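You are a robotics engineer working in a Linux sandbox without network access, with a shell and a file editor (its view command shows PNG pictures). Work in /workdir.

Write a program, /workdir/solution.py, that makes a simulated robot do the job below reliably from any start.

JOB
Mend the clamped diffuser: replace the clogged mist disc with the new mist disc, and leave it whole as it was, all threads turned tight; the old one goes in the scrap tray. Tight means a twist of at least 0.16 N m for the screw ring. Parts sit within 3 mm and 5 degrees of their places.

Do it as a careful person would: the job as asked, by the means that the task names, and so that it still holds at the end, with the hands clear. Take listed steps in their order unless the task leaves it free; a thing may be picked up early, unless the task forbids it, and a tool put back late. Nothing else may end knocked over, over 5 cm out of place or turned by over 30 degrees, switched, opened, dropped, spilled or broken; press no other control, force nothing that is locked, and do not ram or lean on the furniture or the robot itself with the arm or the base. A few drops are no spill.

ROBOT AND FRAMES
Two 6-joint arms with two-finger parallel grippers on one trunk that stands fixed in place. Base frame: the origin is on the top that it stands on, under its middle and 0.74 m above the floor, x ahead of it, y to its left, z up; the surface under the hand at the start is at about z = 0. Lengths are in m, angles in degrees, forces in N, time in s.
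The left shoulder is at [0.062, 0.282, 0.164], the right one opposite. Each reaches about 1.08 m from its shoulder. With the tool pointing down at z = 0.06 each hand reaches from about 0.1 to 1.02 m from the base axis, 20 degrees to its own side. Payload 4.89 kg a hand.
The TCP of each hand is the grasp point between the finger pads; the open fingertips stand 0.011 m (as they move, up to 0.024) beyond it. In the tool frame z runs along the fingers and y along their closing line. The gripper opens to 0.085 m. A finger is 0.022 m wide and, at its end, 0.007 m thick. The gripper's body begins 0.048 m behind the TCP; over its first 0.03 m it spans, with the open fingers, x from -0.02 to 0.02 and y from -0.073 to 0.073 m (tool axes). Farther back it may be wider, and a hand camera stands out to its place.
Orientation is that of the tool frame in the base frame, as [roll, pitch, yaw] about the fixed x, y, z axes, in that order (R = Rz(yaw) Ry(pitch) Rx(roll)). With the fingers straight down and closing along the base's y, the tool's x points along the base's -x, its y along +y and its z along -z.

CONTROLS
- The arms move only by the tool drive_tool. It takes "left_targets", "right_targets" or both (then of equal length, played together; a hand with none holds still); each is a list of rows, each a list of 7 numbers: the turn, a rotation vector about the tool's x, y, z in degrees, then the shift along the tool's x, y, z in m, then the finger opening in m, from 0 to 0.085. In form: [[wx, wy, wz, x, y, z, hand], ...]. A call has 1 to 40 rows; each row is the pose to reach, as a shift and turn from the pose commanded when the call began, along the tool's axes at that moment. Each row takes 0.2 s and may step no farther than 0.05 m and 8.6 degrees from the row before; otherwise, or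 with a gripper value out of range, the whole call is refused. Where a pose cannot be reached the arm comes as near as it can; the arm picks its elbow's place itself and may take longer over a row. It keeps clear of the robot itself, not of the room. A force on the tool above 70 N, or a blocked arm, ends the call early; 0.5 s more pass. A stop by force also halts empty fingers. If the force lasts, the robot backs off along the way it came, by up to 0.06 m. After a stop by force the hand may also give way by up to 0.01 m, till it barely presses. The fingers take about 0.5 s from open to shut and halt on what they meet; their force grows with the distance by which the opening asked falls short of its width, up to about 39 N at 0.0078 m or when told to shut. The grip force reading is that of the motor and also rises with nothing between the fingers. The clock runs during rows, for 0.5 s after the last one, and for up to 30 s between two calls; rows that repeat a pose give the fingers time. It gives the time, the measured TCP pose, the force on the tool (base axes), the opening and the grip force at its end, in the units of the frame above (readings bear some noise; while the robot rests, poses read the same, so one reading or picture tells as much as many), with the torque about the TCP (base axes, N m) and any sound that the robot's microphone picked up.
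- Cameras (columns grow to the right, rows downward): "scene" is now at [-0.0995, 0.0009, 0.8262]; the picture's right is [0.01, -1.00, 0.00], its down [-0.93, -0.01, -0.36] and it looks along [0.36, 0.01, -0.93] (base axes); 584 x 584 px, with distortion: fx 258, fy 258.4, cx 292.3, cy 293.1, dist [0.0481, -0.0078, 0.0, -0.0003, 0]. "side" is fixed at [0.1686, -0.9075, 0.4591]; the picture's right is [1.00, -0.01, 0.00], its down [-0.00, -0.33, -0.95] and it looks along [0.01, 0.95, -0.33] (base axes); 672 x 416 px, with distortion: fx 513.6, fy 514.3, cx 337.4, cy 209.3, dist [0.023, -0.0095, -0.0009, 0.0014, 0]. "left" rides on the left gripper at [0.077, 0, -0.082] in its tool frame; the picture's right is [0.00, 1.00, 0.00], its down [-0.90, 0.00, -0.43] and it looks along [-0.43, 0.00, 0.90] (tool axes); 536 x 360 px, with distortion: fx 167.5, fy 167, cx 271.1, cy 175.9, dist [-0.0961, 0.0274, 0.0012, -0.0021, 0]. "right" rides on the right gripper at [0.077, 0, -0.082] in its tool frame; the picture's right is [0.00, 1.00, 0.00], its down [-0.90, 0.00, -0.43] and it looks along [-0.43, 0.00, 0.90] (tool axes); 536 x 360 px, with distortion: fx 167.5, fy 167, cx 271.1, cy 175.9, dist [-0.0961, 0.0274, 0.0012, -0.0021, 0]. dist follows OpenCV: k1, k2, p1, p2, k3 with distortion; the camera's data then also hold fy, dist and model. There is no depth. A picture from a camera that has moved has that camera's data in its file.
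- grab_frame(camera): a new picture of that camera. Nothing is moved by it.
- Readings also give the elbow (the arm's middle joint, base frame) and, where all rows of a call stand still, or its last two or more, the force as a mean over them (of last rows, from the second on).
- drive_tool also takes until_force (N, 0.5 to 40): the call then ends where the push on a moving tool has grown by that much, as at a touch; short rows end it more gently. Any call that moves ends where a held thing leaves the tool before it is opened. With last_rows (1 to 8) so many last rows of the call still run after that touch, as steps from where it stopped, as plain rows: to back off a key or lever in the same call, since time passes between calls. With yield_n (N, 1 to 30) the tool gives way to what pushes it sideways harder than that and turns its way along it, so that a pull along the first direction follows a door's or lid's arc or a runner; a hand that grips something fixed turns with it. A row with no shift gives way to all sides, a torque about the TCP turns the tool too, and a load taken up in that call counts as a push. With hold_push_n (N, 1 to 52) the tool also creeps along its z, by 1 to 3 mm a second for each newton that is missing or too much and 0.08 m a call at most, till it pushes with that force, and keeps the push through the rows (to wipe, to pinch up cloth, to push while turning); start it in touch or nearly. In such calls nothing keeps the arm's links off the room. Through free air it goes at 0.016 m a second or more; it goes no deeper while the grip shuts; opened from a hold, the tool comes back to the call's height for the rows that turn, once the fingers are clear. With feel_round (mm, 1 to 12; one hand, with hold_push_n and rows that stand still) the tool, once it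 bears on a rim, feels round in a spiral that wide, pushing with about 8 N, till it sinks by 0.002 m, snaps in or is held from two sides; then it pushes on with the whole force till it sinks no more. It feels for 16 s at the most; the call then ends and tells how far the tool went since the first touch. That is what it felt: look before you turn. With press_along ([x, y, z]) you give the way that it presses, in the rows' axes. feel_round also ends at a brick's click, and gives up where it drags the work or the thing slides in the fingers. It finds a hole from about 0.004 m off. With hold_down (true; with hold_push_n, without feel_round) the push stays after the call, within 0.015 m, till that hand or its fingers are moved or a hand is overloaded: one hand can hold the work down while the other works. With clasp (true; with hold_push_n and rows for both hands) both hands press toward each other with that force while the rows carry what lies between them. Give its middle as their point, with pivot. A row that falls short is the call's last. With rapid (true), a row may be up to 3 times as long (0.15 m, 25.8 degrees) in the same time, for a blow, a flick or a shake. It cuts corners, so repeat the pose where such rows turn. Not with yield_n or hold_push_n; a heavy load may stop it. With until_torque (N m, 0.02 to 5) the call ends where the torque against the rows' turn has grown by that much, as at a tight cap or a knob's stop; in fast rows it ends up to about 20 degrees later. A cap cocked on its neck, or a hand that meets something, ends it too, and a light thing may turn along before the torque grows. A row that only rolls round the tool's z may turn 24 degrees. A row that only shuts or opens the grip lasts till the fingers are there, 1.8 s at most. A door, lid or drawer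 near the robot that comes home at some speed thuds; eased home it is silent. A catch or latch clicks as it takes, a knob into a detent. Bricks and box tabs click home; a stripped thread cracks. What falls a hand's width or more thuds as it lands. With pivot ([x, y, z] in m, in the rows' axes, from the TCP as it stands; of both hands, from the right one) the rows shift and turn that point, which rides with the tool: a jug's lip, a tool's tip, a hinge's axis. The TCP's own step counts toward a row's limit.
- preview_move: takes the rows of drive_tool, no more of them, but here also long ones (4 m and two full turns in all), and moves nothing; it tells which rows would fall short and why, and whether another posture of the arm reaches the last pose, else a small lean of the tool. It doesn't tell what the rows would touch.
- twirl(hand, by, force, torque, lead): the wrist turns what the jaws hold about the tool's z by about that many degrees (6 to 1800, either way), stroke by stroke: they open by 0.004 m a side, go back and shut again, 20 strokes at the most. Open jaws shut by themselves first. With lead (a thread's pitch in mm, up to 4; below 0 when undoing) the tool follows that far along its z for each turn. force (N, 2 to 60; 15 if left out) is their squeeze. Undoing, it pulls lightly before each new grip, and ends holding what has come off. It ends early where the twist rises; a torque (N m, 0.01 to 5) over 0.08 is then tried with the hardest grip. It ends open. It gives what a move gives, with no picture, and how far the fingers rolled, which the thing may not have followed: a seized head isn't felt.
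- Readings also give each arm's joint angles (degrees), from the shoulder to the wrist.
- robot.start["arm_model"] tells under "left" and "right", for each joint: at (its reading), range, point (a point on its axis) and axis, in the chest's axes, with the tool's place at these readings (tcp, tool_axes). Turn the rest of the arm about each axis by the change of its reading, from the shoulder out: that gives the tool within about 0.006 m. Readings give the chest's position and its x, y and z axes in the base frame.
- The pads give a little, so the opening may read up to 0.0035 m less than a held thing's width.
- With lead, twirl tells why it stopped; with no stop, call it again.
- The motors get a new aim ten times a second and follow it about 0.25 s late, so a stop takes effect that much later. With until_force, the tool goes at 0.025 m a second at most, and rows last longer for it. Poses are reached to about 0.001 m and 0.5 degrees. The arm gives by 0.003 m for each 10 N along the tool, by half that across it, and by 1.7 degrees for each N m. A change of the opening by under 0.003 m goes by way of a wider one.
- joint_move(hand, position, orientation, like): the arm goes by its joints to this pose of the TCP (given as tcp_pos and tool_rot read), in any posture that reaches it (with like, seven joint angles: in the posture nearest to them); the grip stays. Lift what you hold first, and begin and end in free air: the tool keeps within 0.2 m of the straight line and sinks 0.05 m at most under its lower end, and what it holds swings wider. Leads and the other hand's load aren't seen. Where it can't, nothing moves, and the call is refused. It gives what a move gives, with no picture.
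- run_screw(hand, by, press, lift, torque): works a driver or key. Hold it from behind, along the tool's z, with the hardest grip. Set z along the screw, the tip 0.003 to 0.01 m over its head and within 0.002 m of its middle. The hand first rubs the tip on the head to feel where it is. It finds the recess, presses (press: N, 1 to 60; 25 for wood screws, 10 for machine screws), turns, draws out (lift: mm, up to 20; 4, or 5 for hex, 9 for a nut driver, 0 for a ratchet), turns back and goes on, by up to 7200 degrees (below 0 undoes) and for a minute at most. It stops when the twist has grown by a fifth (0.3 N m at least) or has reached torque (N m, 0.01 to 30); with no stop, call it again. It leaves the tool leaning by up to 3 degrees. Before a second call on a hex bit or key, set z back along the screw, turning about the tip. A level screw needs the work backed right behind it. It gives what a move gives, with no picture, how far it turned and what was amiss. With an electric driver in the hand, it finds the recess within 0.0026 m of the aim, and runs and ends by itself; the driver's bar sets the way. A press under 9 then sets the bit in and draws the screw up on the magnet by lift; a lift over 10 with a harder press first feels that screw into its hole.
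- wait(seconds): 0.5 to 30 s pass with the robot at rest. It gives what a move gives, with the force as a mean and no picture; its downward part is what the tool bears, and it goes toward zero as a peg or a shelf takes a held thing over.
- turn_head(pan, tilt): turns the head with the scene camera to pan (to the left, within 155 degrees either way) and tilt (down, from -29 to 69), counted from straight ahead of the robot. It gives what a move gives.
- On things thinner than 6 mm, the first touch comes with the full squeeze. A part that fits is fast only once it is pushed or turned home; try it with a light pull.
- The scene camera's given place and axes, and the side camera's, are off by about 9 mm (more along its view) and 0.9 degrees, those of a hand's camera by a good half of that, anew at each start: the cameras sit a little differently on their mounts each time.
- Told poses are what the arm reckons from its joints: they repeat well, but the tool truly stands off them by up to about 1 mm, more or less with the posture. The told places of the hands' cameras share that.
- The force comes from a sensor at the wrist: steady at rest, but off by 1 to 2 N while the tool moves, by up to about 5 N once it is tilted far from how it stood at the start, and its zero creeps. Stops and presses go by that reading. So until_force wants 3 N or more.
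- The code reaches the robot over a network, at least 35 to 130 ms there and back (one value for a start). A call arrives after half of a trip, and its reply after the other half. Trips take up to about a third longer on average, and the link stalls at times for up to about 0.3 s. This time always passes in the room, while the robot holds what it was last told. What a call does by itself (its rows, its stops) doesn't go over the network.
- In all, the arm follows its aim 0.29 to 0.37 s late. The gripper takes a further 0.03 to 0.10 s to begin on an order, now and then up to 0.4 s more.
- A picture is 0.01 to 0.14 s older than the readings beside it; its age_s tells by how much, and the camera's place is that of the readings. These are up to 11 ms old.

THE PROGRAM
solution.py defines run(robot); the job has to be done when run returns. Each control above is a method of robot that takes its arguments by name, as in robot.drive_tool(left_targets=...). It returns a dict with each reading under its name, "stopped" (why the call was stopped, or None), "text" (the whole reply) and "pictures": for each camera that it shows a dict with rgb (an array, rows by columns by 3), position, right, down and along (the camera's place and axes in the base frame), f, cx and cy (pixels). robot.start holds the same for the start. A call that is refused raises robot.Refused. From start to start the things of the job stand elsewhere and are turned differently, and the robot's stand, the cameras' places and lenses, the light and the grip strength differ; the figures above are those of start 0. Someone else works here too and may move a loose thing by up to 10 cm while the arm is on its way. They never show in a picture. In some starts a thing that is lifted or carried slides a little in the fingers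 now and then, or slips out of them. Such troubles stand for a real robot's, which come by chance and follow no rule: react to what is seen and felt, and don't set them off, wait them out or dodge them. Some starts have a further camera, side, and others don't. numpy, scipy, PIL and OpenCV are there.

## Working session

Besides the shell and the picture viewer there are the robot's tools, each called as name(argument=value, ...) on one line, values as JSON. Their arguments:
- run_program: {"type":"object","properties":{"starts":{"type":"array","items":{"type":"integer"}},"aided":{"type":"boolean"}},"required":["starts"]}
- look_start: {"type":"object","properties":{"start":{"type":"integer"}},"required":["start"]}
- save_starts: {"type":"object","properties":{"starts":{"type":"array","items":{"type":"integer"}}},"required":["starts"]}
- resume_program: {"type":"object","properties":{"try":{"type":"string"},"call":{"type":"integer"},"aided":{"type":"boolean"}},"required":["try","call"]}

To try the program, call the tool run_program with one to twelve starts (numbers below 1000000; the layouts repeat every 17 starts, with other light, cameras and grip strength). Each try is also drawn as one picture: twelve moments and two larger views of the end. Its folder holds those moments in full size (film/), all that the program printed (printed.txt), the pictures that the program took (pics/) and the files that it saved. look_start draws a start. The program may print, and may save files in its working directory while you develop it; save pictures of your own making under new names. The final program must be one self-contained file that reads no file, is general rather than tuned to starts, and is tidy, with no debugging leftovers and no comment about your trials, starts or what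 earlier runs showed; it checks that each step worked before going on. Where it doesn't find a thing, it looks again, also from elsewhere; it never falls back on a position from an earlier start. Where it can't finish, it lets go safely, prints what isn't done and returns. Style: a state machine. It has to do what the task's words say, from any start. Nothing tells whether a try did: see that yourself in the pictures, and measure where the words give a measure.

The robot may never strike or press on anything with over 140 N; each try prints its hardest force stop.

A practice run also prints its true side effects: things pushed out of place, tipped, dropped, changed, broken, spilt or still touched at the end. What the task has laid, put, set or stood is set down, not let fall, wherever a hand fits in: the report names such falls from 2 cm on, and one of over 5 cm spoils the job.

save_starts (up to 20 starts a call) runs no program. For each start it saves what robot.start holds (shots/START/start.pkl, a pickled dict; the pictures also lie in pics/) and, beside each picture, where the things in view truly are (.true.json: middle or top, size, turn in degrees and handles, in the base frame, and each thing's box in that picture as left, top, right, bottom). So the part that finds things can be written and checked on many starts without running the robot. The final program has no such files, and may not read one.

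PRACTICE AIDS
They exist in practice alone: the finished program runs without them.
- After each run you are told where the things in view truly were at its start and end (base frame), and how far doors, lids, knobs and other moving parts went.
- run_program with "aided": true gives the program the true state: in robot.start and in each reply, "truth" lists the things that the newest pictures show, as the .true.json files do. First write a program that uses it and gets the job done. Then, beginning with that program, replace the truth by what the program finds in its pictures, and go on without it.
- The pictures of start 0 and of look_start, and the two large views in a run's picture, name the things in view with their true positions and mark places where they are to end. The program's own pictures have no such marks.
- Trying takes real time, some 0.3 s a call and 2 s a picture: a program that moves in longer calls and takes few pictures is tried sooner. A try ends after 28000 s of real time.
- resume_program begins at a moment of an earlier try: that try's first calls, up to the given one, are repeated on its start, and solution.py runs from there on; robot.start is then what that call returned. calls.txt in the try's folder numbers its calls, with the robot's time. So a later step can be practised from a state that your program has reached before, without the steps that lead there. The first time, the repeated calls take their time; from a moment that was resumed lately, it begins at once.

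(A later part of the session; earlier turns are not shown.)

```bash
cd /workdir/work; cat p3_vision.py
```

```text
# -------------------------------------------------------------------- vision

def sample(image, pixels, outside=0.0):
    """An image's values at pixels (..., 2), interpolated."""
    flat = np.clip(pixels, -9, 9999).reshape(-1, 2).astype(np.float32)
    grid = np.resize(flat, (len(flat) // 1024 + 1, 1024, 2))
    values = cv2.remap(image, grid, None, cv2.INTER_LINEAR, borderValue=(outside,) * 4)
    return values.reshape(-1, *image.shape[2:])[:len(flat)].reshape(pixels.shape[:-1] + image.shape[2:])


def across_to(ways):
    """Directions in a picture, turned by a right angle."""
    return ways[..., ::-1] * [-1, 1]


@cache
def edge_points(edges):
    """The columns of the points of all edges."""
    return np.array([point for edge in edges for point in edge.points()]).T


class Camera:
    """What is learnt about a hand's camera: its colour cast and the error of its mount."""

    def __init__(self):
        self.table_colour = None
        self.mount = np.zeros(6)

    def learn_table(self, views):
        """Takes the commonest colour on the ground before the robot for the table's."""
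        ground = np.stack(np.meshgrid(np.arange(-0.05, 0.3, 0.005), np.arange(-0.35, 0.35, 0.005), [0.0]), -1)
        colours = np.concatenate([sample(cv2.GaussianBlur(view.rgb, (0, 0), 1), view.project(ground)).reshape(-1, 3)
                                  for view in views])
        colours = colours[colours[:, 1] > 45] + 6
        self.table_colour = np.median(colours / colours[:, 1:2], axis=0)


class View:
    """One picture of a hand's camera, with colours told against the table's colour."""

    def __init__(self, picture, camera, arms):
        self.camera, self.arms = camera, dict(arms)
        self.rgb = picture["rgb"].astype(np.float32)
        self.told_position = np.array(picture["position"], float)
        self.told_axes = Rotation.from_matrix([picture[axis] for axis in ("right", "down", "along")]).as_matrix()
        self.focal = np.array([picture["f"], picture.get("fy", picture["f"])])
        self.centre = np.array([picture["cx"], picture["cy"]])
        self.distortion = np.array(picture.get("dist", np.zeros(5)), float)
        self.blurred = {}

    @property
    def position(self):
        return self.told_position + self.camera.mount[:3] @ self.told_axes

    @property
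    def axes(self):
        return Rotation.from_rotvec(self.camera.mount[3:]).as_matrix() @ self.told_axes

    def project(self, points):
        """Pixels of points (..., 3); points out of sight get pixels far outside."""
        local = (points - self.position) @ self.axes.T
        depth = np.maximum(local[..., 2], 1e-3)
        x, y = local[..., 0] / depth, local[..., 1] / depth
        k1, k2, p1, p2, k3 = self.distortion
        r2 = np.minimum(x * x + y * y, 4.0)
        radial = 1 + r2 * (k1 + r2 * (k2 + r2 * k3))
        bent = np.stack([x * radial + 2 * p1 * x * y + p2 * (r2 + 2 * x * x),
                         y * radial + 2 * p2 * x * y + p1 * (r2 + 2 * y * y)], axis=-1)
        return np.where((r2 < 4.0)[..., None], bent * self.focal + self.centre, -99.0)

    def at_height(self, pixels, z):
        """The points (x, y) at height z that pixels show."""
        lens = np.array([[self.focal[0], 0, self.centre[0]], [0, self.focal[1], self.centre[1]], [0, 0, 1]])
        plain = cv2.undistortPoints(pixels.reshape(-1, 1, 2).astype(float), lens, self.distortion)[:, 0]
        rays = np.c_[plain, np.ones(len(plain))] @ self.axes
        return self.position[:2] + rays[:, :2] * (self.position[2] - z) / np.maximum(-rays[:, 2:], 1e-3)

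    def hidden_by_arms(self, points):
        """Which of the points (..., 3) have an arm in their line of sight."""
        rays, hidden = unit(points - self.position), False
        for side, pose in self.arms.items():
            centres, radii, _ = arm_balls(side, pose, WIDE_OPEN)
            base = [[*ARM_BASE[side], z] for z in (0.02, 0.1, 0.17)]
            centres = np.r_[np.delete(centres[0], CAMERA_BALLS, axis=0), base] - self.position
            radii = np.r_[np.delete(radii, CAMERA_BALLS), [0.076] * 3] + 0.015
            along = np.maximum(rays @ centres.T, 0)
            hidden |= ((centres ** 2).sum(1) - along ** 2 < radii ** 2).any(-1)
        return hidden

    @cached_property
    def balanced(self):
        gain = self.camera.table_colour.mean() / self.camera.table_colour
        return cv2.GaussianBlur(self.rgb * gain.astype(np.float32), (0, 0), 0.7)

    @cached_property
    def tint(self):
        """Brightness, and how much redder and bluer than the table each pixel is."""
        smooth = cv2.GaussianBlur(self.balanced, (0, 0), 0.7)
        red, green, blue = np.log(np.moveaxis(smooth, -1, 0) + 6)
        return smooth.mean(-1), red - green, blue - green

    @cached_property
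    def table(self):
        light, red, blue = self.tint
        return (np.abs(red + blue + 0.08) < 0.17) & (np.abs(red - blue) < 0.1) & (light > 42)

    def coloured(self, colour):
        """The pixels that have a colour."""
        light, red, blue = self.tint
        usual = np.median(light[self.table]) if self.table.any() else 128
        return {"white": (np.abs(red - blue) < 0.12) & (red + blue > 0.14) & (light > 1.2 * usual),
                "plain": (np.abs(red - blue) < 0.2) & (red + blue > 0.1) & (light > 0.25 * usual),
                "blue": (blue - red > 0.17) & (light > 25),
                "brown": (red - blue > 0.35) & (blue < -0.15) & (light > 25),
                "red": (red > 0.55) & (blue > -0.15)}[colour]

    def likeness(self, part):
        """An image that is 1 where the part's colour is seen and -1 where the table is."""
        return cv2.GaussianBlur(self.coloured(part.colour).astype(np.float32) - self.table, (0, 0), 1.0)

    def patches(self, colour, radius, height):
        """Where patches of a colour and size lie on the table: rows of (x, y, weight)."""
        mask = cv2.morphologyEx(self.coloured(colour).astype(np.uint8), cv2.MORPH_CLOSE, np.ones((3, 3), np.uint8))
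        angles = np.radians(np.arange(0, 360, 10))
        around = np.c_[np.cos(angles), np.sin(angles)] * (1.7 * radius + 0.35 * height + 0.008)
        table, found = self.table.astype(np.float32), []
        for contour in cv2.findContours(mask, cv2.RETR_EXTERNAL, cv2.CHAIN_APPROX_SIMPLE)[0]:
            hull = cv2.convexHull(contour)
            if cv2.contourArea(hull) < 12:
                continue
            patch = cv2.moments(self.at_height(hull, height).astype(np.float32) * 1000)
            size = np.sqrt(patch["m00"] / np.pi) / 1000 / radius
            if 0.6 < size < 1.7:
                middle = np.array([patch["m10"], patch["m01"]]) / patch["m00"] / 1000
                alone = sample(table, self.project((middle + around) @ LEVEL)).mean()
                if alone > 0.3:
                    found.append([*middle, alone * min(size, 1.0) ** 2])
        return np.reshape(found, (-1, 3))

    def colours(self, blur):
        """Brightness and two colour differences: the channels in which edges are sought."""
        if blur not in self.blurred:
            mix = np.array([[1 / 3, 1 / 3, 1 / 3], [0.8, 0.0, -0.8], [0.6, -1.2, 0.6]], np.float32)
            self.blurred[blur] = ndimage.gaussian_filter(self.balanced @ mix.T, (blur, blur, 0))
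        return self.blurred[blur]

    def outline(self, edges, feet, axes):
        """Pixels, normals and weights along the edges of a thing, for one or many feet and axes."""
        radii, heights, angles, above, below, straight = edge_points(edges)
        feet, axes = np.broadcast_arrays(feet, axes)
        sight = self.position - feet
        aside = unit(np.cross(axes, sight))
        frames = np.stack([np.cross(aside, axes), aside, axes], axis=-2)
        points = feet[..., None, :] + (radii[:, None] * level(angles) + heights[:, None] * UP) @ frames
        tangents = np.where(straight[:, None], UP, level(angles + 90)) @ frames
        pixels = self.project(points)
        along = self.project(points + 1e-4 * tangents) - pixels
        lengths = np.linalg.norm(along, axis=-1) + 1e-9
        shown = np.where((sight * axes).sum(-1, keepdims=True) > heights, above, below)
        return pixels, across_to(along) / lengths[..., None], shown * lengths / lengths.max(-1, keepdims=True)

    def contrast(self, pixels, ways, blur=0):
        """How much the colour changes across pixels in the given directions."""
        colours, step = self.colours(blur), (0.75 + blur) * ways
        return np.linalg.norm(sample(colours, pixels + step) - sample(colours, pixels - step), axis=-1)

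    def support(self, pixels, normals, blur=0):
        """How well the picture's edges agree with each point of an outline."""
        across, along = (self.contrast(pixels, ways, blur) for ways in (normals, across_to(normals)))
        return np.sqrt(across + 2) - np.sqrt(along + 2)

    def nearest_edges(self, pixels, normals, reach):
        """The edge points within reach (pixels) of an outline, and how clear each is (0 to 1)."""
        steps = np.arange(-reach, reach + 0.01, 0.25)
        trail = pixels[:, None] + normals[:, None] * steps[:, None]
        contrast = ndimage.gaussian_filter(self.contrast(trail, normals[:, None]), (0.6, 1.2), mode="nearest")
        rows, best = np.arange(len(pixels)), contrast.argmax(1)
        peak = np.clip(best, 1, len(steps) - 2)
        before, top, after = (contrast[rows, peak + k] for k in (-1, 0, 1))
        shift = steps[peak] + 0.125 * np.clip((before - after) / (before - 2 * top + after - 1e-9), -2, 2)
        found = pixels + normals * shift[:, None]
        return found, (best == peak) * np.clip((top - self.contrast(found, across_to(normals))) / 12, 0, 1)

    def agreement(self, edges, foot, axis=UP):
        """The share of a thing's outline that lies on clear edges."""
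        pixels, normals, weights = self.outline(edges, foot, axis)
        found, clear = self.nearest_edges(pixels, normals, 1.25)
        return np.average((np.linalg.norm(found - pixels, axis=1) < 0.7) * np.minimum(2 * clear, 1), weights=weights)

    def shows_top(self, part, waist, axis):
        """Above zero if the end that axis points to is the top: the ring's has a small hole, the new disc's metal."""
        if part is RING:
            top, bottom = (self.agreement(part.edges, waist - part.waist * way, way) for way in (axis, -axis))
            return 5 * (top - bottom - 0.15)
        middle = waist + part.waist * axis
        rim = middle + 0.0105 * unit(np.cross(axis, level(np.arange(0, 360, 15)) + 0.01 * UP))
        blue = sample(self.coloured(part.colour).astype(np.float32), self.project(np.r_[[middle], rim]))
        return blue[1:].mean() - 2 * blue[0]

    def faces_right(self, part, waist, axis):
        """Below zero if a part whose ends have the same outline is the other way round than axis says."""
        facing = unit(self.position - waist) @ axis
        return facing ** 3 * self.shows_top(part, waist, np.sign(facing) * axis) if part in (RING, NEW_DISC) else 0

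    def mistaken(self, part, waist, axis):
        """Whether a thing that has a part's outline is the other way round, or else is the other disc."""
        rim = self.project(waist + 0.011 * level(np.arange(0, 360, 15)))
        shares = {disc: sample(self.coloured(disc.colour).astype(np.float32), rim).mean() for disc in DISCS}
        return self.faces_right(part, waist, axis) < -0.3 or max(shares.values()) > shares.get(part, 1) + 0.25


def fit_edges(views, edges, place_of, spread, reaches=(2.0, 1.5, 1.25)):
    """Numbers, near zero within spread, for which a thing's foot and axis, place_of(numbers), suit the pictures."""
    def outlines(numbers):
        place = place_of(numbers)
        return [view.outline(edges, *place) for view in views]

    def misfit(numbers):
        return np.concatenate([((points - pixels) * normals).sum(1)
                               for points, (pixels, normals, _) in zip(found, outlines(numbers))])

    spread = np.array(spread, float)
    numbers = np.zeros(len(spread))
    for reach in reaches:
        drawn = outlines(numbers)
        found, clear = zip(*[view.nearest_edges(*outline[:2], reach) for view, outline in zip(views, drawn)])
        weights = np.concatenate(clear) * np.concatenate([shown for _, _, shown in drawn])
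        numbers = least_squares(lambda x: np.r_[misfit(x) * weights, x / spread], numbers,
                                loss="soft_l1", f_scale=0.3, x_scale=spread).x
    return numbers


def locate(views, edges, foot, ways, extents, axis=UP):
    """The foot of a thing, sought from foot within extents along ways, and how well it fits."""
    ways = np.array(ways, float)
    step = 0.006 * min(np.linalg.norm(view.position - foot - edges[0].height * axis) for view in views)
    offsets = np.stack(np.meshgrid(*[step * np.arange(-(e // step), e // step + 1) for e in extents]), -1)
    feet = foot + offsets.reshape(-1, len(ways)) @ ways
    scores = 0
    for view in views:
        pixels, normals, weights = view.outline(edges, feet, axis)
        scores += np.average(view.support(pixels, normals), weights=weights, axis=-1)
    best = feet[np.argmax(scores)]
    foot = best + fit_edges(views, edges, lambda x: (best + x @ ways, axis), extents) @ ways
    return foot, np.mean([view.agreement(edges, foot, axis) for view in views])


def recognise(views, part, floor):
    """Finds a part that rests anyhow near a point of its floor: its place, and how well it fits two of the views.

    The best of many random guesses are improved side by side, by ever smaller changes in ever sharper pictures.
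    """
    random = np.random.default_rng(0)
    likeness = [view.likeness(part) for view in views]
    waists = floor + random.uniform(-1, 1, (3000, 1, 3)) * (part.radius + 0.012) + part.span * UP
    axes = unit(random.normal(size=waists.shape))
    for blur, scatter, kept in ((3, 0.0, 60), (2, 4.0, 50), (1, 3.0, 40), (1, 2.0, 40), (1, 1.5, 30),
                                (0, 1.2, 30), (0, 1.0, 20), (0, 0.7, 20), (0, 0.4, 20)):
        changes = scatter * random.normal(size=(2, len(axes), 1 + 1500 // len(axes), 3))
        changes[:, :, 0] = 0
        waists, axes = waists + 0.0006 * changes[0], unit(axes + 0.06 * changes[1])
        lowest = waists[..., 2] - part.depth(axes) - floor[2]
        waists[..., 2] += np.clip(lowest, -0.001 - 0.05 * floor[2], 0.005 + 0.05 * floor[2]) - lowest
        scores = 0
        for view, alike in zip(views, likeness):
            pixels, normals, weights = view.outline(part.edges, waists - part.waist * axes, axes)
            scores += np.average(view.support(pixels, normals, blur) + 0.4 * blur * sample(alike, pixels), -1, weights)
        best = np.argsort(-scores.max(1))[:kept]
        waists, axes = (guesses[best, scores[best].argmax(1), None] for guesses in (waists, axes))
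    waist, axis = max(zip(waists[:, 0], axes[:, 0]), key=lambda guess: sum(
        view.agreement(part.edges, guess[0] - part.waist * guess[1], guess[1]) for view in views))
    if part is OLD_DISC and axis[2] < 0 or sum(view.faces_right(part, waist, axis) for view in views) < 0:
        axis = -axis

    def place_of(numbers):
        turned = unit(axis + numbers[3:])
        return waist + numbers[:3] - part.waist * turned, turned

    foot, top = place_of(fit_edges(views, part.edges, place_of, [0.002] * 3 + [0.1] * 3))
    waist = foot + part.waist * top
    fits = sorted(view.agreement(part.edges, foot, top) * (not view.mistaken(part, waist, top)) for view in views)
    return Place.of(part, waist, top), fits[-2]


def calibrate(views, guess):
    """Learns a camera's mount from views all round the diffuser; gives its foot and the fit."""
    camera = views[0].camera
    camera.mount = np.zeros(6)
    seen = [locate([view], BODY, guess, [*LEVEL, 3 * view.axes[2]], (0.018, 0.018, 0.006))[0] for view in views]
    system = np.concatenate([np.c_[LEVEL.T, -view.axes.T] for view in views])
    first = least_squares(lambda x: system @ x - np.ravel(seen), np.r_[guess[:2], 0, 0, 0],
                          loss="soft_l1", f_scale=0.001, x_scale=0.001).x

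    def place_of(numbers):
        camera.mount = np.r_[first[2:], 0, 0, 0] + numbers[2:]
        return (first[:2] + numbers[:2]) @ LEVEL, UP

    foot, _ = place_of(fit_edges(views, BODY, place_of, [0.005] * 5 + [0.008] * 3, (3.0, 2.0, 1.5, 1.25, 1.25)))
    return foot, np.mean([view.agreement(BODY, foot) for view in views])


def likely_places(views, colour, radius, height):
    """The places where the views show a thing, the best attested first."""
    left = np.concatenate([view.patches(colour, radius, height) for view in views])
    places = []
    while len(left):
        near = cdist(left[:, :2], left[:, :2]) < 0.025 + 0.4 * radius
        group = near[np.argmax(near @ left[:, 2])]
        if left[group, 2].sum() > 0.45:
            places.append(np.average(left[group, :2], axis=0, weights=left[group, 2] ** 2) @ LEVEL)
        left = left[~group]
    return places
```

```bash
cd /workdir/work; cat p4_hand.py
```

```text
# --------------------------------------------------------------------- hands

SQUEEZE, SLACK = 0.0075, 0.018
TOUCH = 6.0
SURE, SEEN, RECOGNISED, GLIMPSED = 0.7, 0.48, 0.43, 0.33


class Trouble(Exception):
    """A step did not work."""


class Lost(Exception):
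    """A part is nowhere to be found."""


class Hand:
    """One arm with its gripper and camera; every move starts from the measured pose."""

    def __init__(self, robot, side, room):
        self.robot, self.side, self.room = robot, side, room
        self.camera = Camera()
        self.opening = WIDE_OPEN
        self.outward = None
        self.diffuser = None
        self.load = None
        self.hold = None
        self.girth = self.skew = self.swivel = 0.0
        self.unreached = []
        self.note(robot.start)

    def note(self, reply):
        """Takes over a reply's readings and notices if the load has gone."""
        self.stopped = reply.get("stopped") or ""
        self.position = np.array(reply[f"{self.side}_tcp_pos"], float)
        self.frame = Rotation.from_euler("xyz", reply[f"{self.side}_tool_rot"], degrees=True).as_matrix()
        self.width = reply[f"{self.side}_opening"]
        joints = reply[f"{self.side}_joint angles"]
        yaw = np.degrees(np.arctan2(-self.frame[0, 1], self.frame[1, 1]))
        yaw += 360 * round((SIGN[self.side] * (joints[6] - joints[0]) - yaw) / 360)
        self.pose = np.r_[self.position, yaw, np.degrees(np.arcsin(self.frame[2, 0]))]
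        self.room.arms[self.side] = self.pose
        if self.load and not self.grips:
            lost, self.load = self.load, None
            raise Trouble(f"the {lost.name} slipped out of the fingers")

    @property
    def grips(self):
        return abs(self.width - self.girth) < 0.004

    @property
    def load_foot(self):
        return self.position + self.frame @ self.hold - self.load.waist * UP

    def drive(self, rows, **options):
        rows = [[*map(float, row), float(self.opening)] for row in rows]
        self.note(self.robot.drive_tool(**{f"{self.side}_targets": rows}, **options))

    def grip(self, opening):
        if opening != self.opening:
            self.opening = opening
            self.drive(np.zeros((1, 6)))

    def follow(self, corners, step=0.035, **options):
        """Moves through the corners and comes to rest; tells whether it got there."""
        poses, self.outward = subdivide(self.side, [self.pose, *corners], step), None
        while len(poses):
            within = np.cumprod(np.linalg.norm(poses[:38, 3:] - self.pose[3:], axis=1) < 160).sum()
            piece, poses = poses[:within], poses[within:]
            turns = Rotation.from_matrix(self.frame.T @ tool_frame(piece)).as_rotvec(degrees=True)
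            rows = np.c_[turns, (piece[:, :3] - self.position) @ self.frame]
            self.drive([*rows, rows[-1], rows[-1]], **options)
            if self.stopped or np.linalg.norm(piece[-1, :3] - self.position) > 0.008:
                return False
        return True

    def travel(self, goal):
        corners = self.room.route(self.side, self.pose, goal, max(self.opening, self.width), self.load)
        if corners is None or not self.follow(corners, 0.035 if self.load else 0.044):
            self.unreached.append(goal)
            raise Trouble(f"the {self.side} arm found no way through")

    def rise(self, z):
        if self.position[2] < z - 0.002:
            self.follow([shifted(self.pose, (z - self.position[2]) * UP)], 0.015)

    def rest(self, outward):
        if self.outward != outward:
            self.travel(resting_pose(self.side, outward))
            self.outward = outward

    def lower(self, depth):
        """Goes down by at most depth until it surely bears on something; tells whether it does."""
        goal = shifted(self.pose, -depth * UP)
        for _ in range(4):
            before = self.position[2]
            if self.follow([goal], 0.002, until_force=TOUCH):
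                return False
            if before - self.position[2] < 0.0008:
                break
        return True

    def twirl(self, degrees, **options):
        """Turns the ring along its thread until the twirl has a reason to stop."""
        self.grip(2 * RING.radius + 0.007)
        self.note(self.robot.twirl(hand=self.side, by=degrees, force=25,
                                   lead=int(np.sign(degrees)) * THREAD_PITCH_MM, **options))
        self.opening = min(self.width, WIDE_OPEN)

    def look(self):
        return View(self.robot.grab_frame(camera=self.side)["pictures"][self.side], self.camera, self.room.arms)

    def see(self, part, place, extent, least=SEEN):
        """The place of a part that rests as at place and within extent of it, or None."""
        view, tipping = self.look(), part.waist * (UP - place.axis)
        edges = part.edges if place.tilt else part.circles
        foot, quality = locate([view], edges, place.foot + tipping, LEVEL, (extent, extent), place.axis)
        mistaken = view.mistaken(part, foot + part.waist * place.axis, place.axis)
        return replace(place, foot=foot - tipping) if quality > least and not mistaken else None

    def watch_load(self):
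        """Measures how an upright load has slid in the fingers."""
        ways = [UP, self.frame[:, 1]]
        foot, quality = locate([self.look()], self.load.circles, self.load_foot, ways, (0.009, 0.002))
        if quality > GLIMPSED:
            self.hold = self.hold + (foot - self.load_foot) @ self.frame
```

```bash
cd /workdir/work; head -c 29000 p5_job.py
```

```text
# ----------------------------------------------------------------------- job

OUTWARD = (95, 70, 120, 45, 145, 20)
VIEWPOINTS = ((0.42, 0.22, 0.38, (0, -140)), (0.21, 0.13, 0.35, (-115, -10)))
LEANS = (0, -12, 12, -24, 24, LEAN_DOWN, LEAN_UP, 65)
WRISTS = np.arange(-150, 151, 15)
NO_ROOM, MOST_TRIES = 1.0, 8


class Job:
    """The states of the job; each can be entered again and returns the next one."""

    def __init__(self, robot):
        self.robot = robot
        self.room = Room()
        self.hands = {side: Hand(robot, side, self.room) for side in SIGN}
        self.hand = self.hands["left"]
        self.favoured = "left"
        self.diffuser = None
        self.tray = None
        self.places = {}
        self.yaws = {}
        self.surveys = 0
        self.searches = Counter()
        self.ring_is_on = True

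    # ---- what is known about the things

    def seat(self, part):
        return Place(self.diffuser + part.seat * UP)

    def note_place(self, part, place):
        self.places[part] = place
        top = place.foot[2] + part.waist + part.depth(-place.axis)
        self.room.posts[part.name] = (*place.foot[:2], part.span if place.tilt % 180 else part.radius, top)

    def forget_place(self, part):
        self.places.pop(part, None)
        self.room.posts.pop(part.name, None)

    def note_diffuser(self, foot):
        self.diffuser = foot
        self.room.posts.update(plate=(*foot[:2], 0.072, 0.008), clamp=(*foot[:2], 0.058, 0.04),
                               body=(*foot[:2], 0.043, NECK_TOP))

    def note_tray(self, middle):
        self.tray = Place(middle + TRAY_FLOOR * UP)
        self.room.posts["tray"] = (*middle[:2], 1.15 * TRAY_RADIUS, TRAY_RIM)

    def beneath(self, foot):
        """The names of the things that stand at this very place."""
        return [name for name, (x, y, _, _) in self.room.posts.items() if np.hypot(x - foot[0], y - foot[1]) < 0.015]

    # ---- looking

    def survey(self):
        """Views from high up by both hands, from other points each time."""
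        aside = 0.05 * min(self.surveys, 1) * level(137.0 * self.surveys)
        self.surveys += 1
        self.rest_arms({hand: 20 for hand in sorted(self.hands.values(), key=lambda h: -SIGN[h.side] * h.position[1])})
        views = []
        for hand in self.hands.values():
            sign, taken = SIGN[hand.side], []
            for x, y, z, wrists in VIEWPOINTS:
                for wrist in wrists:
                    hand.travel(upright(hand.side, aside + [x, sign * y, z], sign * wrist))
                    taken.append(hand.look())
            hand.rest(OUTWARD[0])
            if hand.camera.table_colour is None:
                hand.camera.learn_table(taken)
            views += taken
        return views

    def look_around(self, middle):
        """Views to all sides by the working hand, from where there is room for them."""
        hand, views = self.hand, []
        poses = np.array([upright(hand.side, middle, wrist) for wrist in (0, -115, 115)])
        for pose in poses[self.room.clearance(hand.side, poses, WIDE_OPEN) > 0.006]:
            with suppress(Trouble):
                hand.travel(pose)
                hand.grip(WIDE_OPEN)
                views.append(hand.look())
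        return views

    def viewpoints(self, part, floor):
        """Up to four near poses with room and a clear view of a point of the floor, from different sides."""
        side = self.hand.side
        poses = np.array([hover_pose(part, grasp_pose(part, Place(floor), heading(side, floor) + wrist, lean), gap)
                          for gap in (0.055, 0.1, 0.16) for lean in (0, -24, 24, 48) for wrist in range(-150, 151, 20)])
        eyes, target = poses[:, :3] + tool_frame(poses) @ EYE, floor + part.radius * UP
        usable = (self.room.clearance(side, poses, WIDE_OPEN) > 0.008) & self.room.in_sight(eyes, target)
        drawbacks = 3 * np.linalg.norm(eyes - target, axis=1) + 0.006 * np.abs(poses[:, 4])
        sights, apart, chosen = unit(eyes - target), 0.6 * usable, []
        while len(chosen) < 4 and apart.max() > 0.2:
            best = np.argmax(np.where(apart > 0.2, apart - drawbacks, -np.inf))
            chosen.append(poses[best])
            apart = np.minimum(apart, np.linalg.norm(sights - sights[best], axis=1))
        return sorted(chosen, key=lambda pose: pose[3], reverse=bool(self.hand.pose[3] > heading(side, floor)))

    def examine(self, part, floor):
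        """The place of a part near a point of its floor, or None; unless it stands upright, several views tell."""
        _, place = self.hover(part, Place(floor), SURE)
        if place and place.on_table:
            return place
        hand, views = self.hand, []
        for pose in self.viewpoints(part, floor):
            with suppress(Trouble):
                hand.travel(pose)
                hand.grip(WIDE_OPEN)
                views.append(hand.look())
        if len(views) < 2:
            return None
        place, quality = recognise(views, part, floor)
        too_deep = not place.on_table and not place.tilt and place.foot[2] < part.seat - 0.002
        return place if quality > RECOGNISED and not too_deep else None

    def search(self, part):
        """Finds a missing part: first from afar, then closely wherever it seems to be, at new places first."""
        self.searches[part] += 1
        middles, examined = [np.r_[self.hand.position[:2], 0.2], self.diffuser + 0.28 * UP, None, None], []
        for middle in middles if self.searches[part] <= MOST_TRIES else []:
            floors = self.room.sightings(self.survey() if middle is None else self.look_around(middle), part)[:7]
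            for _ in floors[:3]:
                floor = floors[(cdist(floors, np.reshape(examined, (-1, 3))) < 0.06).sum(1).argmin()]
                examined.append(floor)
                with suppress(Trouble):
                    if place := self.examine(part, floor):
                        return place
        raise Lost(f"the {part.name} is lost")

    def wrists_round(self, z, count):
        """Evenly spread wrist angles with most room for the working hand at height z over the diffuser."""
        hand = self.hand
        sets = [first + np.arange(count) * 90.0 for first in np.arange(-160.0, 161 - 90 * (count - 1), 5)]
        gaps = [self.room.clearance(hand.side, [upright(hand.side, self.diffuser + z * UP, wrist) for wrist in wrists],
                                    hand.opening, ignore=self.beneath(self.diffuser)).min() for wrists in sets]
        return sets[np.argmax(np.minimum(gaps, AMPLE) - 1e-5 * np.abs(np.mean(sets, axis=1)))]

    def calibrate(self):
        """Calibrates the working hand's camera; the hand then knows the diffuser's place exactly."""
        hand = self.hand
        hand.grip(WIDE_OPEN)
        hand.travel(upright(hand.side, self.diffuser + 0.25 * UP))
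        views = [hand.look()]
        guess, _ = locate(views, BODY, self.diffuser, LEVEL, (0.035, 0.035))
        for wrist in self.wrists_round(0.18, 4):
            hand.travel(upright(hand.side, guess + 0.18 * UP, wrist))
            views.append(hand.look())
        foot, quality = calibrate(views, guess)
        if quality < SEEN:
            hand.camera.mount = np.zeros(6)
            raise Trouble("the diffuser is not where it seemed to be")
        hand.diffuser = foot

    def inspect(self, part):
        """How far a part stands off its seat, seen from two sides; None if it is not there."""
        hand, views = self.hand, []
        seat = hand.diffuser + part.seat * UP
        z = part.seat + part.height + 0.045
        poses = [upright(hand.side, hand.diffuser + z * UP, wrist) for wrist in self.wrists_round(z, 2)]
        for pose in sorted(poses, key=lambda pose: abs(pose[3] - hand.pose[3])):
            hand.travel(pose)
            views.append(hand.look())
        foot, quality = locate(views, part.circles, seat + 0.004 * UP, np.eye(3), (0.005, 0.005, 0.008))
        if quality < SEEN or all(view.mistaken(part, foot + part.waist * UP, UP) for view in views):
            return None
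        self.note_place(part, Place(foot))
        return foot - seat

    # ---- choosing hands, poses and spots

    def roomiest(self, side, part, place, leans=(0,), outward=None, wrists=WRISTS):
        """The best pose for holding a part at a place, and its merit: the room that it leaves, less drawbacks.

        The yaw that held an upright part there before is preferred, so that it comes back unturned.
        """
        hand, facing = self.hands[side], heading(side, place.foot)
        former = self.yaws.get((part, place.on_table)) if place.yaw is None else place.yaw
        yaws = facing + wrists + (0 if former is None else (former - facing + 7.5) % 15 - 7.5)
        if place.yaw is not None:
            yaws = yaws[(yaws - place.yaw + 1) % (90 if abs(place.tilt - 90) < 35 else 180) < 2]
        poses = np.array([grasp_pose(part, place, yaw, lean) for lean in leans for yaw in yaws])
        other = None if outward is None else resting_pose(OTHER[side], outward)
        below, above = (self.room.clearance(side, way, 2 * part.radius + SLACK, None, self.beneath(place.foot), other)
                        for way in (poses, [hover_pose(part, pose) for pose in poses]))
        gaps = np.minimum(below, above)
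        twist = np.abs(poses[:, 3] - facing - (hand.pose[3] - heading(side, hand.pose)) / 2)
        merits = np.minimum(gaps, AMPLE) - 2e-5 * twist - 3e-4 * np.abs(poses[:, 4])
        merits -= 0.05 * np.array([place.regrasps(*pose[3:]) for pose in poses])
        merits -= 0.15 * (gaps < 0) + 2 * NO_ROOM * ((below < -0.008) | (above < -0.002))
        if former is not None and not place.tilt:
            merits += 0.01 * (gaps > 0.003) * ((poses[:, 3] - former + 1) % 360 < 2)
        for failed in hand.unreached:
            if np.linalg.norm(failed[:2] - place.foot[:2]) < 0.04 + 0.002 * abs(failed[4]):
                merits -= 0.006 + 0.04 * (np.abs(poses[:, 3:] - failed[3:]) < [35, 6]).all(1)
        return poses[merits.argmax()], merits.max()

    def favour(self, part, goal):
        """Favours the hand with more room for a part at goal, or else the one nearer to the diffuser."""
        self.favoured = max(SIGN, key=lambda side: self.roomiest(side, part, goal, outward=OUTWARD[0])[1]
                            + 0.007 * (SIGN[side] * self.diffuser[1] > 0))

    @staticmethod
    def rest_arms(outwards):
        """Brings both arms to rest, in the given order or else the other way round."""
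        first, second = outwards
        with suppress(Trouble):
            first.rest(outwards[first])
        second.rest(outwards[second])
        first.rest(outwards[first])

    def use(self, side, outward=OUTWARD[0]):
        """Makes a hand the working one, with the other arm turned out of its way."""
        hand, other = self.hands[side], self.hands[OTHER[side]]
        if hand.diffuser is None and outward != OUTWARD[0]:
            self.use(side)
        if other.outward != outward:
            self.rest_arms({hand: hand.outward or 20, other: outward})
        self.hand = hand
        if hand.diffuser is None:
            self.calibrate()

    def choose_grasp(self, part, place):
        """Takes the hand with most room at a part for the working one, and gives its grasp."""
        choices = []
        for side in SIGN:
            for rank, outward in enumerate(OUTWARD):
                pose, merit = self.roomiest(side, part, place, LEANS if place.on_table else (0,), outward)
                choices.append((merit - 0.0005 * rank - 0.007 * (side != self.favoured), merit, side, outward, pose))
        _, merit, side, outward, pose = max(choices, key=lambda choice: choice[0])
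        if merit < -NO_ROOM:
            self.forget_place(part)
            raise Trouble(f"no hand has room to take the {part.name}")
        self.use(side, outward)
        return pose

    def free_spot(self):
        """A place and pose for the load on a bare spot near the diffuser, where it can be taken up again."""
        hand, part = self.hand, self.hand.load
        tilt, lean = best_rest(hand.skew)
        spots = self.room.points[::2, ::2, 0].reshape(-1, 3)
        gaps = np.minimum(self.room.bare[::2, ::2].ravel(), self.room.distance(spots + 0.005 * UP))
        gaps -= part.span if tilt else part.radius
        merits = np.minimum(gaps, 0.045) - 0.12 * np.linalg.norm(spots - self.diffuser, axis=1)
        choices = []
        for rank, index in enumerate([index for index in np.argsort(-merits) if gaps[index] > 0.012][:120]):
            place, wrists = Place.lying(part, spots[index], tilt), WRISTS[rank % 7::7] if tilt % 180 else WRISTS
            pose, merit = self.roomiest(hand.side, part, place, (lean,), wrists=wrists)
            if tilt % 180:
                place = replace(place, yaw=pose[3] + hand.swivel)
            _, later = self.roomiest(self.favoured, part, place, (LEAN_UP, LEAN_DOWN) if tilt else (0,), OUTWARD[0])
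            choices.append((merits[index] + merit + later, place, pose))
        if not choices:
            raise Trouble(f"there is no free spot for the {part.name}")
        return max(choices, key=lambda choice: choice[0])[1:]

    # ---- handling parts

    def hover(self, part, expected, least=SEEN):
        """Looks from just above for a part; gives the grasp for the expected place, and the place seen, if any."""
        pose = self.choose_grasp(part, expected)
        hand = self.hand
        hand.rise(expected.foot[2] + part.height + 0.03)
        hand.grip(2 * part.radius + SLACK)
        hand.travel(hover_pose(part, pose))
        return pose, hand.see(part, expected, 0.03, least)

    def descend(self, part, place, pose, look_again):
        """Brings the open fingers down round a part; draws them back if they meet something or it has gone."""
        hand = self.hand
        hand.follow([hover_pose(part, pose)])
        if not hand.follow([pose], 0.005, until_force=2 * TOUCH):
            hand.unreached.append(pose)
        elif not look_again or hand.see(part, place, 0.003, GLIMPSED):
            return True
        hand.follow([hover_pose(part, pose)], 0.01)
        return False

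    def reach(self, part):
        """Brings the open fingers round a part, wherever it has got to; gives its place."""
        for attempt in range(5):
            missing = part not in self.places
            if missing:
                self.note_place(part, self.search(part))
            expected = self.places[part]
            pose, seen = self.hover(part, expected)
            if not seen and not missing:
                self.forget_place(part)
                continue
            place = seen or expected
            self.note_place(part, place)
            look_again = place.on_table and not place.tilt and not missing and attempt == 0
            if (np.linalg.norm(place.foot - expected.foot) < 0.012
                    and self.descend(part, place, grasp_pose(part, place, *pose[3:]), look_again)):
                return place
        raise Trouble(f"the fingers did not get round the {part.name}")

    def lift(self, part, place):
        """Shuts the fingers on a part and lifts it clear of its place."""
        hand, foot = self.hand, place.foot
        hand.skew, hand.swivel = place.skew(*hand.pose[3:]), place.swivel(hand.pose[3])
        hand.girth = part.height if hand.swivel else 2 * part.radius
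        hand.grip(hand.girth - SQUEEZE)
        self.forget_place(part)
        if not hand.grips:
            raise Trouble(f"the fingers missed the {part.name}")
        hand.load = part
        hand.hold = (foot + part.waist * UP - hand.position) @ hand.frame * [1, 0, 1]
        self.yaws.setdefault((part, place.on_table), hand.pose[3])
        top = max([foot[2], *[self.room.posts[name][3] for name in self.beneath(foot)]])
        back = hand.frame[:, 2] / hand.frame[2, 2]
        if not hand.follow([shifted(hand.pose, (top - foot[2] + (0.035 if place.tilt else 0.02)) * back)], 0.008):
            raise Trouble(f"the {part.name} did not come free")

    def take(self, part, goal):
        """Gets a part upright into a hand that has room at goal, setting it down in between if need be."""
        self.favour(part, goal)
        for _ in range(6):
            if self.hand.load is not part:
                self.lift(part, self.reach(part))
            side = self.hand.side
            if abs(self.hand.skew) < 3 and (side == self.favoured or self.roomiest(side, part, goal)[1] > 0.002):
                return
            self.set_aside()
        raise Trouble(f"the {part.name} could not be brought to its place")

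    def let_go(self, place):
        hand, part = self.hand, self.hand.load
        hand.load = None
        hand.grip(2 * part.radius + SLACK)
        self.note_place(part, place)
        self.yaws[part, place.on_table] = hand.pose[3]
        hand.follow([hover_pose(part, hand.pose)], 0.01)

    def set_down(self, place, pose):
        """Lowers the load onto a surface and lets go; where it first touches early, another spot is tried."""
        hand, part = self.hand, self.hand.load
        hand.travel(shifted(pose, 0.025 * UP))
        hand.lower(0.035)
        early, hindrance = hand.position[2] - pose[2], f"thing under the {part.name}"
        if early > 0.012 and hindrance not in self.room.posts:
            self.room.posts[hindrance] = (*place.foot[:2], 0.02, early)
            raise Trouble(f"something is under the {part.name}")
        self.let_go(place)

    def set_aside(self):
        self.set_down(*self.free_spot())

    def insert(self, part, rest):
        """Brings a part down onto the diffuser until its foot is at height rest, and lets go."""
        self.take(part, Place(self.diffuser + rest * UP))
        hand = self.hand
        goal = Place(hand.diffuser + rest * UP)
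        top = max(self.room.posts[name][3] for name in self.beneath(self.diffuser))
        pose, _ = self.roomiest(hand.side, part, goal)
        hand.travel(shifted(pose, (top + 0.016 - rest) * UP))
        self.places[part] = goal
        hand.watch_load()
        for _ in range(2):
            hand.follow([np.r_[hand.position + hand.diffuser + (top + 0.005) * UP - hand.load_foot, pose[3:]]], 0.004)
        hand.lower(top + 0.005 - rest + 0.007)
        hand.watch_load()
        if hand.load_foot[2] > rest + 0.002:
            hand.drive(np.zeros((3, 6)), hold_push_n=8, feel_round=3)
            hand.watch_load()
        self.let_go(Place(hand.load_foot))

    def require_seated(self, part):
        offset = self.inspect(part)
        if offset is None or np.linalg.norm(offset[:2]) > 0.0025 or abs(offset[2]) > 0.002:
            raise Trouble(f"the {part.name} does not sit in its place")

    def undo_ring(self):
        """Unscrews the ring and lifts it off."""
        place = self.reach(RING)
        hand = self.hand
        for _ in range(4):
            if not place.on_table:
                hand.twirl(-1260)
            if place.on_table or "come off" in hand.stopped:
                self.ring_is_on = False
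                self.lift(RING, place if place.on_table else Place(hand.position - RING.grasp * UP))
                return
        raise Trouble("the screw ring does not come off")

    # ---- states

    def find_things(self):
        """finding the diffuser, the tray and the new disc"""
        for hand in self.hands.values():
            hand.rise(0.33)
        views = self.survey()
        diffusers = likely_places(views, "white", BODY_RADIUS, 0.1)
        trays = likely_places(views, "red", TRAY_RADIUS, TRAY_RIM / 2)
        for view in views:
            self.room.carve(view)
        if not diffusers or not trays:
            raise Trouble("the diffuser or the tray was not seen")
        self.note_diffuser(diffusers[0])
        self.note_tray(trays[0])
        self.note_place(CHIMNEY, self.seat(CHIMNEY))
        discs = likely_places(views, NEW_DISC.colour, NEW_DISC.radius, 0.7 * NEW_DISC.height)
        for foot in [foot for foot in discs if np.linalg.norm(foot - self.diffuser) < FAR][:1]:
            self.note_place(NEW_DISC, Place(foot))
        self.room.map_clutter()
        self.favour(CHIMNEY, self.seat(CHIMNEY))
        self.use(self.favoured)
        self.note_diffuser(self.hand.diffuser)
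        for part in (CHIMNEY, RING, OLD_DISC):
            self.note_place(part, self.seat(part))
        return self.remove_chimney

    def remove_chimney(self):
        """taking off the chimney"""
        self.take(CHIMNEY, self.seat(CHIMNEY))
        self.set_aside()
        return self.remove_ring

    def remove_ring(self):
        """unscrewing the ring"""
        if self.ring_is_on:
            self.undo_ring()
        self.take(RING, self.seat(RING))
        self.set_aside()
        return self.scrap_old_disc

    def scrap_old_disc(self):
        """putting the clogged disc in the scrap tray"""
        self.take(OLD_DISC, self.tray)
        hand = self.hand
        for _ in range(3):
            pose, _ = self.roomiest(hand.side, OLD_DISC, self.tray)
            hand.travel(shifted(pose, 0.08 * UP))
            trays = likely_places([hand.look()], "red", TRAY_RADIUS, TRAY_RIM / 2)
            if not trays:
                self.set_aside()
                for middle in likely_places(self.survey(), "red", TRAY_RADIUS, TRAY_RIM / 2)[:1]:
                    self.note_tray(middle)
                raise Trouble("the tray is not where it was")
            if np.linalg.norm(trays[0][:2] - self.tray.foot[:2]) < 0.02:
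                break
            self.note_tray(trays[0])
        self.set_down(self.tray, pose)
        if not hand.see(OLD_DISC, self.tray, 0.02):
            raise Trouble("the clogged disc is not seen in the tray")
        return self.insert_new_disc

    def insert_new_disc(self):
        """putting in the new disc"""
        self.insert(NEW_DISC, NEW_DISC.seat)
        self.require_seated(NEW_DISC)
        return self.set_on_ring

    def set_on_ring(self):
        """setting the ring on its thread"""
        if self.ring_is_on:
            self.undo_ring()
        self.insert(RING, RING.seat + THREAD_LENGTH)
        offset = self.inspect(RING)
        if offset is None or np.linalg.norm(offset[:2]) > 0.003 or not -0.002 < offset[2] < THREAD_LENGTH + 0.003:
            raise Trouble("the screw ring does not rest on its thread")
        return self.tighten_ring

    def tighten_ring(self):
        """tightening the ring"""
        place = self.reach(RING)
        hand = self.hand
        if place.tilt or np.linalg.norm((place.foot - hand.diffuser)[:2]) > 0.004:
            return self.set_on_ring
        self.ring_is_on = True
        hand.follow([shifted(hand.pose, (hand.diffuser - hand.position) * [1, 1, 0])])
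        stops = 0
        for _ in range(6):
            hand.twirl(1260, torque=TIGHT)
            stops = stops + 1 if "torque asked for" in hand.stopped else 0
            if stops == 2:
                break
        hand.follow([hover_pose(RING, hand.pose)], 0.01)
        offset = self.inspect(RING)
        if offset is None or stops < 2 or abs(offset[2]) > 0.002:
            return self.set_on_ring
        return self.replace_chimney

    def replace_chimney(self):
        """putting back the chimney"""
        self.insert(CHIMNEY, CHIMNEY.seat)
        self.require_seated(CHIMNEY)
        return None

    # ---- running

    def free_hand(self):
        """After trouble: draws back from whatever the fingers are at, keeping a load."""
        hand = self.hand
        with suppress(Trouble, self.robot.Refused):
            if not hand.load:
                hand.grip(min(max(hand.opening, hand.width + SLACK), WIDE_OPEN))
            hand.rise(min(hand.position[2] + 0.03, HIGH_Z))

    def withdraw(self):
        """Sets down what is still held and takes the hands clear."""
        for _ in range(3):
            with suppress(Trouble, self.robot.Refused):
                if self.hand.load:
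                    self.set_aside()
                self.hand.rest(20)
                return
            self.free_hand()

    def run(self):
        states = [self.find_things, self.remove_chimney, self.remove_ring, self.scrap_old_disc,
                  self.insert_new_disc, self.set_on_ring, self.tighten_ring, self.replace_chimney]
        state, tries = states[0], Counter()
        while state and tries[state] < MOST_TRIES:
            tries[state] += 1
            try:
                state = state()
            except (Trouble, Lost, self.robot.Refused) as trouble:
                print(f"While {state.__doc__}: {trouble}.")
                self.free_hand()
                if isinstance(trouble, Lost):
                    break
        self.withdraw()
        if state:
            print("Not done: " + "; ".join(left.__doc__ for left in states[states.index(state):]) + ".")
        else:
            print("The diffuser is mended.")


def run(robot):
    Job(robot).run()
```

```bash
cd /workdir/work; cat inject.py; echo ------; cat dev.py; awk 'length>120' p?_*.py; sh build.sh inject.py
```

```text
_travel = Hand.travel
def _travel2(self, goal):
    job = _S['job']; part = self.load
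    if 'rng' not in _S:
        rng = _S['rng'] = np.random.default_rng(int(self.robot.start['pictures']['scene']['rgb'].astype(np.int64).sum()) + 1)
        _S['plan'] = {[CHIMNEY, RING, OLD_DISC, NEW_DISC][i] for i in rng.choice(4, 2, replace=False, p=[.2, .36, .16, .28])}
    rng = _S['rng']
    if part in _S['plan']:
        _S['plan'].discard(part)
        for _ in range(60):
            lean = rng.choice([-38, 50, 50]); z = rng.uniform(0.035, 0.09)
            xy = self.diffuser[:2] + rng.uniform(0.07, 0.15) * level(rng.uniform(0, 360))[:2]
            if job.room.distance(np.r_[xy, 0.03][None])[0] < part.radius or sample(job.room.bare.astype(np.float32), ((xy - job.room.CORNER[:2]) / 0.01)[::-1]) < 0.03: continue
            pose, merit = job.roomiest(self.side, part, Place(np.r_[xy, z]), (lean,))
            if merit + 0.05 + 3e-4 * abs(lean) > 0.004: break
        _travel(self, pose)
        self.load = None; self.opening = min(2 * part.radius + 0.025, 0.085)
        self.drive([[0] * 6] * 3); log('DROP', part.name, pose)
        self.follow([hover_pose(part, self.pose)])
        raise Trouble('TEST DROP ' + part.name)
    _travel(self, goal)
Hand.travel = _travel2
------


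# ==== dev hooks
import pickle, time, sys, traceback, builtins
np.set_printoptions(suppress=True, linewidth=200, precision=4)
_LOG = open('log.txt', 'w'); _S = {'clock': 0, 'n': 0, 'truth': {}}
def log(*a): builtins.print('%5.0f' % _S['clock'], *a, file=_LOG, flush=True)
def print(*a):
    log('PRINT', *a)
    if a != _S.get('last'): builtins.print(*[str(x)[:130] for x in a])
    _S['last'] = a
def _r(x):
    if isinstance(x, Part): return x.name
    if isinstance(x, Place): return 'P%s t%.0f y%s' % (x.foot.round(4), x.tilt, x.yaw and round(x.yaw))
    if isinstance(x, np.ndarray): return str(x.round(4))
    if isinstance(x, (tuple, list)): return '(' + ', '.join(_r(y) for y in x[:6]) + ')'
    if isinstance(x, float): return '%.4f' % x
    if isinstance(x, (View, Circle)): return '.'
    return getattr(x, '__name__', None) or str(x)
def _wrap(owner, name, args=True):
    f = getattr(owner, name)
    def g(self, *a, **k):
        t = time.process_time()
        try: r = f(self, *a, **k)
        except Trouble as e: log(name, _r(a), 'TROUBLE', e); raise
        log(name, getattr(self, 'side', ''), _r(a) if args else '', '->', _r(r), 'cpu%.1f' % (time.process_time() - t)); return r
    g.__doc__ = f.__doc__; g.__name__ = name; setattr(owner, name, g)
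for _n in ('inspect', 'choose_grasp', 'free_spot', 'search', 'examine', 'lift', 'find_things', 'remove_chimney', 'remove_ring', 'scrap_old_disc', 'insert_new_disc', 'set_on_ring', 'tighten_ring', 'replace_chimney'):
    if hasattr(Job, _n): _wrap(Job, _n)
_note = Hand.note
def _note2(self, reply):
    _S['clock'] = reply.get('clock', 0); self.reply = reply
    snd = [l for l in reply.get('text', '').split('\n') if 'sound' in l.lower() or 'feel' in l.lower() or 'felt' in l.lower()]
    if reply.get('stopped') or snd: log('   stop', self.side, reply.get(f'{self.side}_tcp_pos'), reply.get(f'{self.side}_ft_force'), reply.get(f'{self.side}_opening'), (reply.get('stopped') or '').replace('the force on the tool changed by as much as was asked','touch').split('; the comm')[0][:150], reply.get('fingers rolled', ''), str(snd)[:300] if snd else '')
    _note(self, reply)
Hand.note = _note2
_follow = Hand.follow
def _follow2(self, corners, step=0.035, **k):
    r = _follow(self, corners, step, **k); e = self.pose - corners[-1]
    if not r and not self.stopped or (r and np.linalg.norm(e[:3]) > 0.005): log('   follow', self.side, r, corners[-1], 'err', e, [l[:250] for l in self.reply['text'].split('\n') if 'short' in l or 'reach' in l])
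    return r
Hand.follow = _follow2
_look = Hand.look
def _look2(self):
    r = self.robot.grab_frame(camera=self.side); _S['n'] += 1; tag = sys._getframe(1).f_code.co_name
    pickle.dump({'pic': r['pictures'][self.side], 'side': self.side, 'truth': r.get('truth', []), 'arms': dict(self.room.arms), 'mount': self.camera.mount.copy(), 'table': self.camera.table_colour, 'load': self.load and self.load.name, 'hold': self.hold, 'pose': self.pose, 'diffuser': self.diffuser}, open('%03d_%s.pkl' % (_S['n'], tag), 'wb'))
    for t in r.get('truth', []):
        if 'centre' in t and t['name'] in ('mist disc', 'clogged mist disc', 'screw ring', 'diffuser chimney', 'scrap tray'):
            v = (t['centre'], t.get('tilt')); o = _S['truth'].get(t['name'])
            if o is None or np.linalg.norm(np.subtract(o[0], v[0])) > 0.0005: log('      truth', _S['n'], t['name'], v)
            _S['truth'][t['name']] = v
    return View(r['pictures'][self.side], self.camera, self.room.arms)
Hand.look = _look2
_locate = locate
def locate(views, circles, foot, ways, extents, axis=UP):
    r = _locate(views, circles, foot, ways, extents, axis)
    if sys._getframe(1).f_code.co_name != '<listcomp>' and len(extents) < 3 or len(views) > 1: log('   locate', _S['n'], sys._getframe(1).f_code.co_name, r[0], 'd', ((r[0] - foot) * 1000).round(1), 'q%.2f' % r[1])
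    return r
_cal = calibrate
def calibrate(views, guess):
    r = _cal(views, guess); log('   calib', r[0], 'q%.2f' % r[1], (views[0].camera.mount * 1000).round(1)); return r
_rec = recognise
def recognise(views, part, floor):
    r = _rec(views, part, floor); log('   recognise', len(views), _r(r)); return r
_sight = Room.sightings
def _sight2(self, views, part):
    r = _sight(self, views, part); log('   sightings', _S['n'], r[:4].round(2).tolist()); return r
Room.sightings = _sight2
_route = Room.route
def _route2(self, side, start, goal, opening, load=None):
    r = _route(self, side, start, goal, opening, load)
    if r is None:
        log('   NOROUTE', side, start, goal, 'other', self.arms[OTHER[side]], self.clearance(side, [start, goal], opening, load))
        pickle.dump(dict(clutter=self.clutter.astype(np.float16), posts=self.posts, arms=self.arms, args=(side, start, goal, opening, load and load.name)), open('noroute%d.pk' % _S['clock'], 'wb'))
    return r
Room.route = _route2
def run(robot):
    job = _S['job'] = Job(robot)
    try: job.run()
    except Exception: log(traceback.format_exc()); builtins.print(traceback.format_exc()[-300:])
    pickle.dump({'clutter': job.room.clutter.astype(np.float16), 'bare': job.room.bare, 'posts': job.room.posts}, open('room.pk', 'wb'))
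1523 ../solution.py
```

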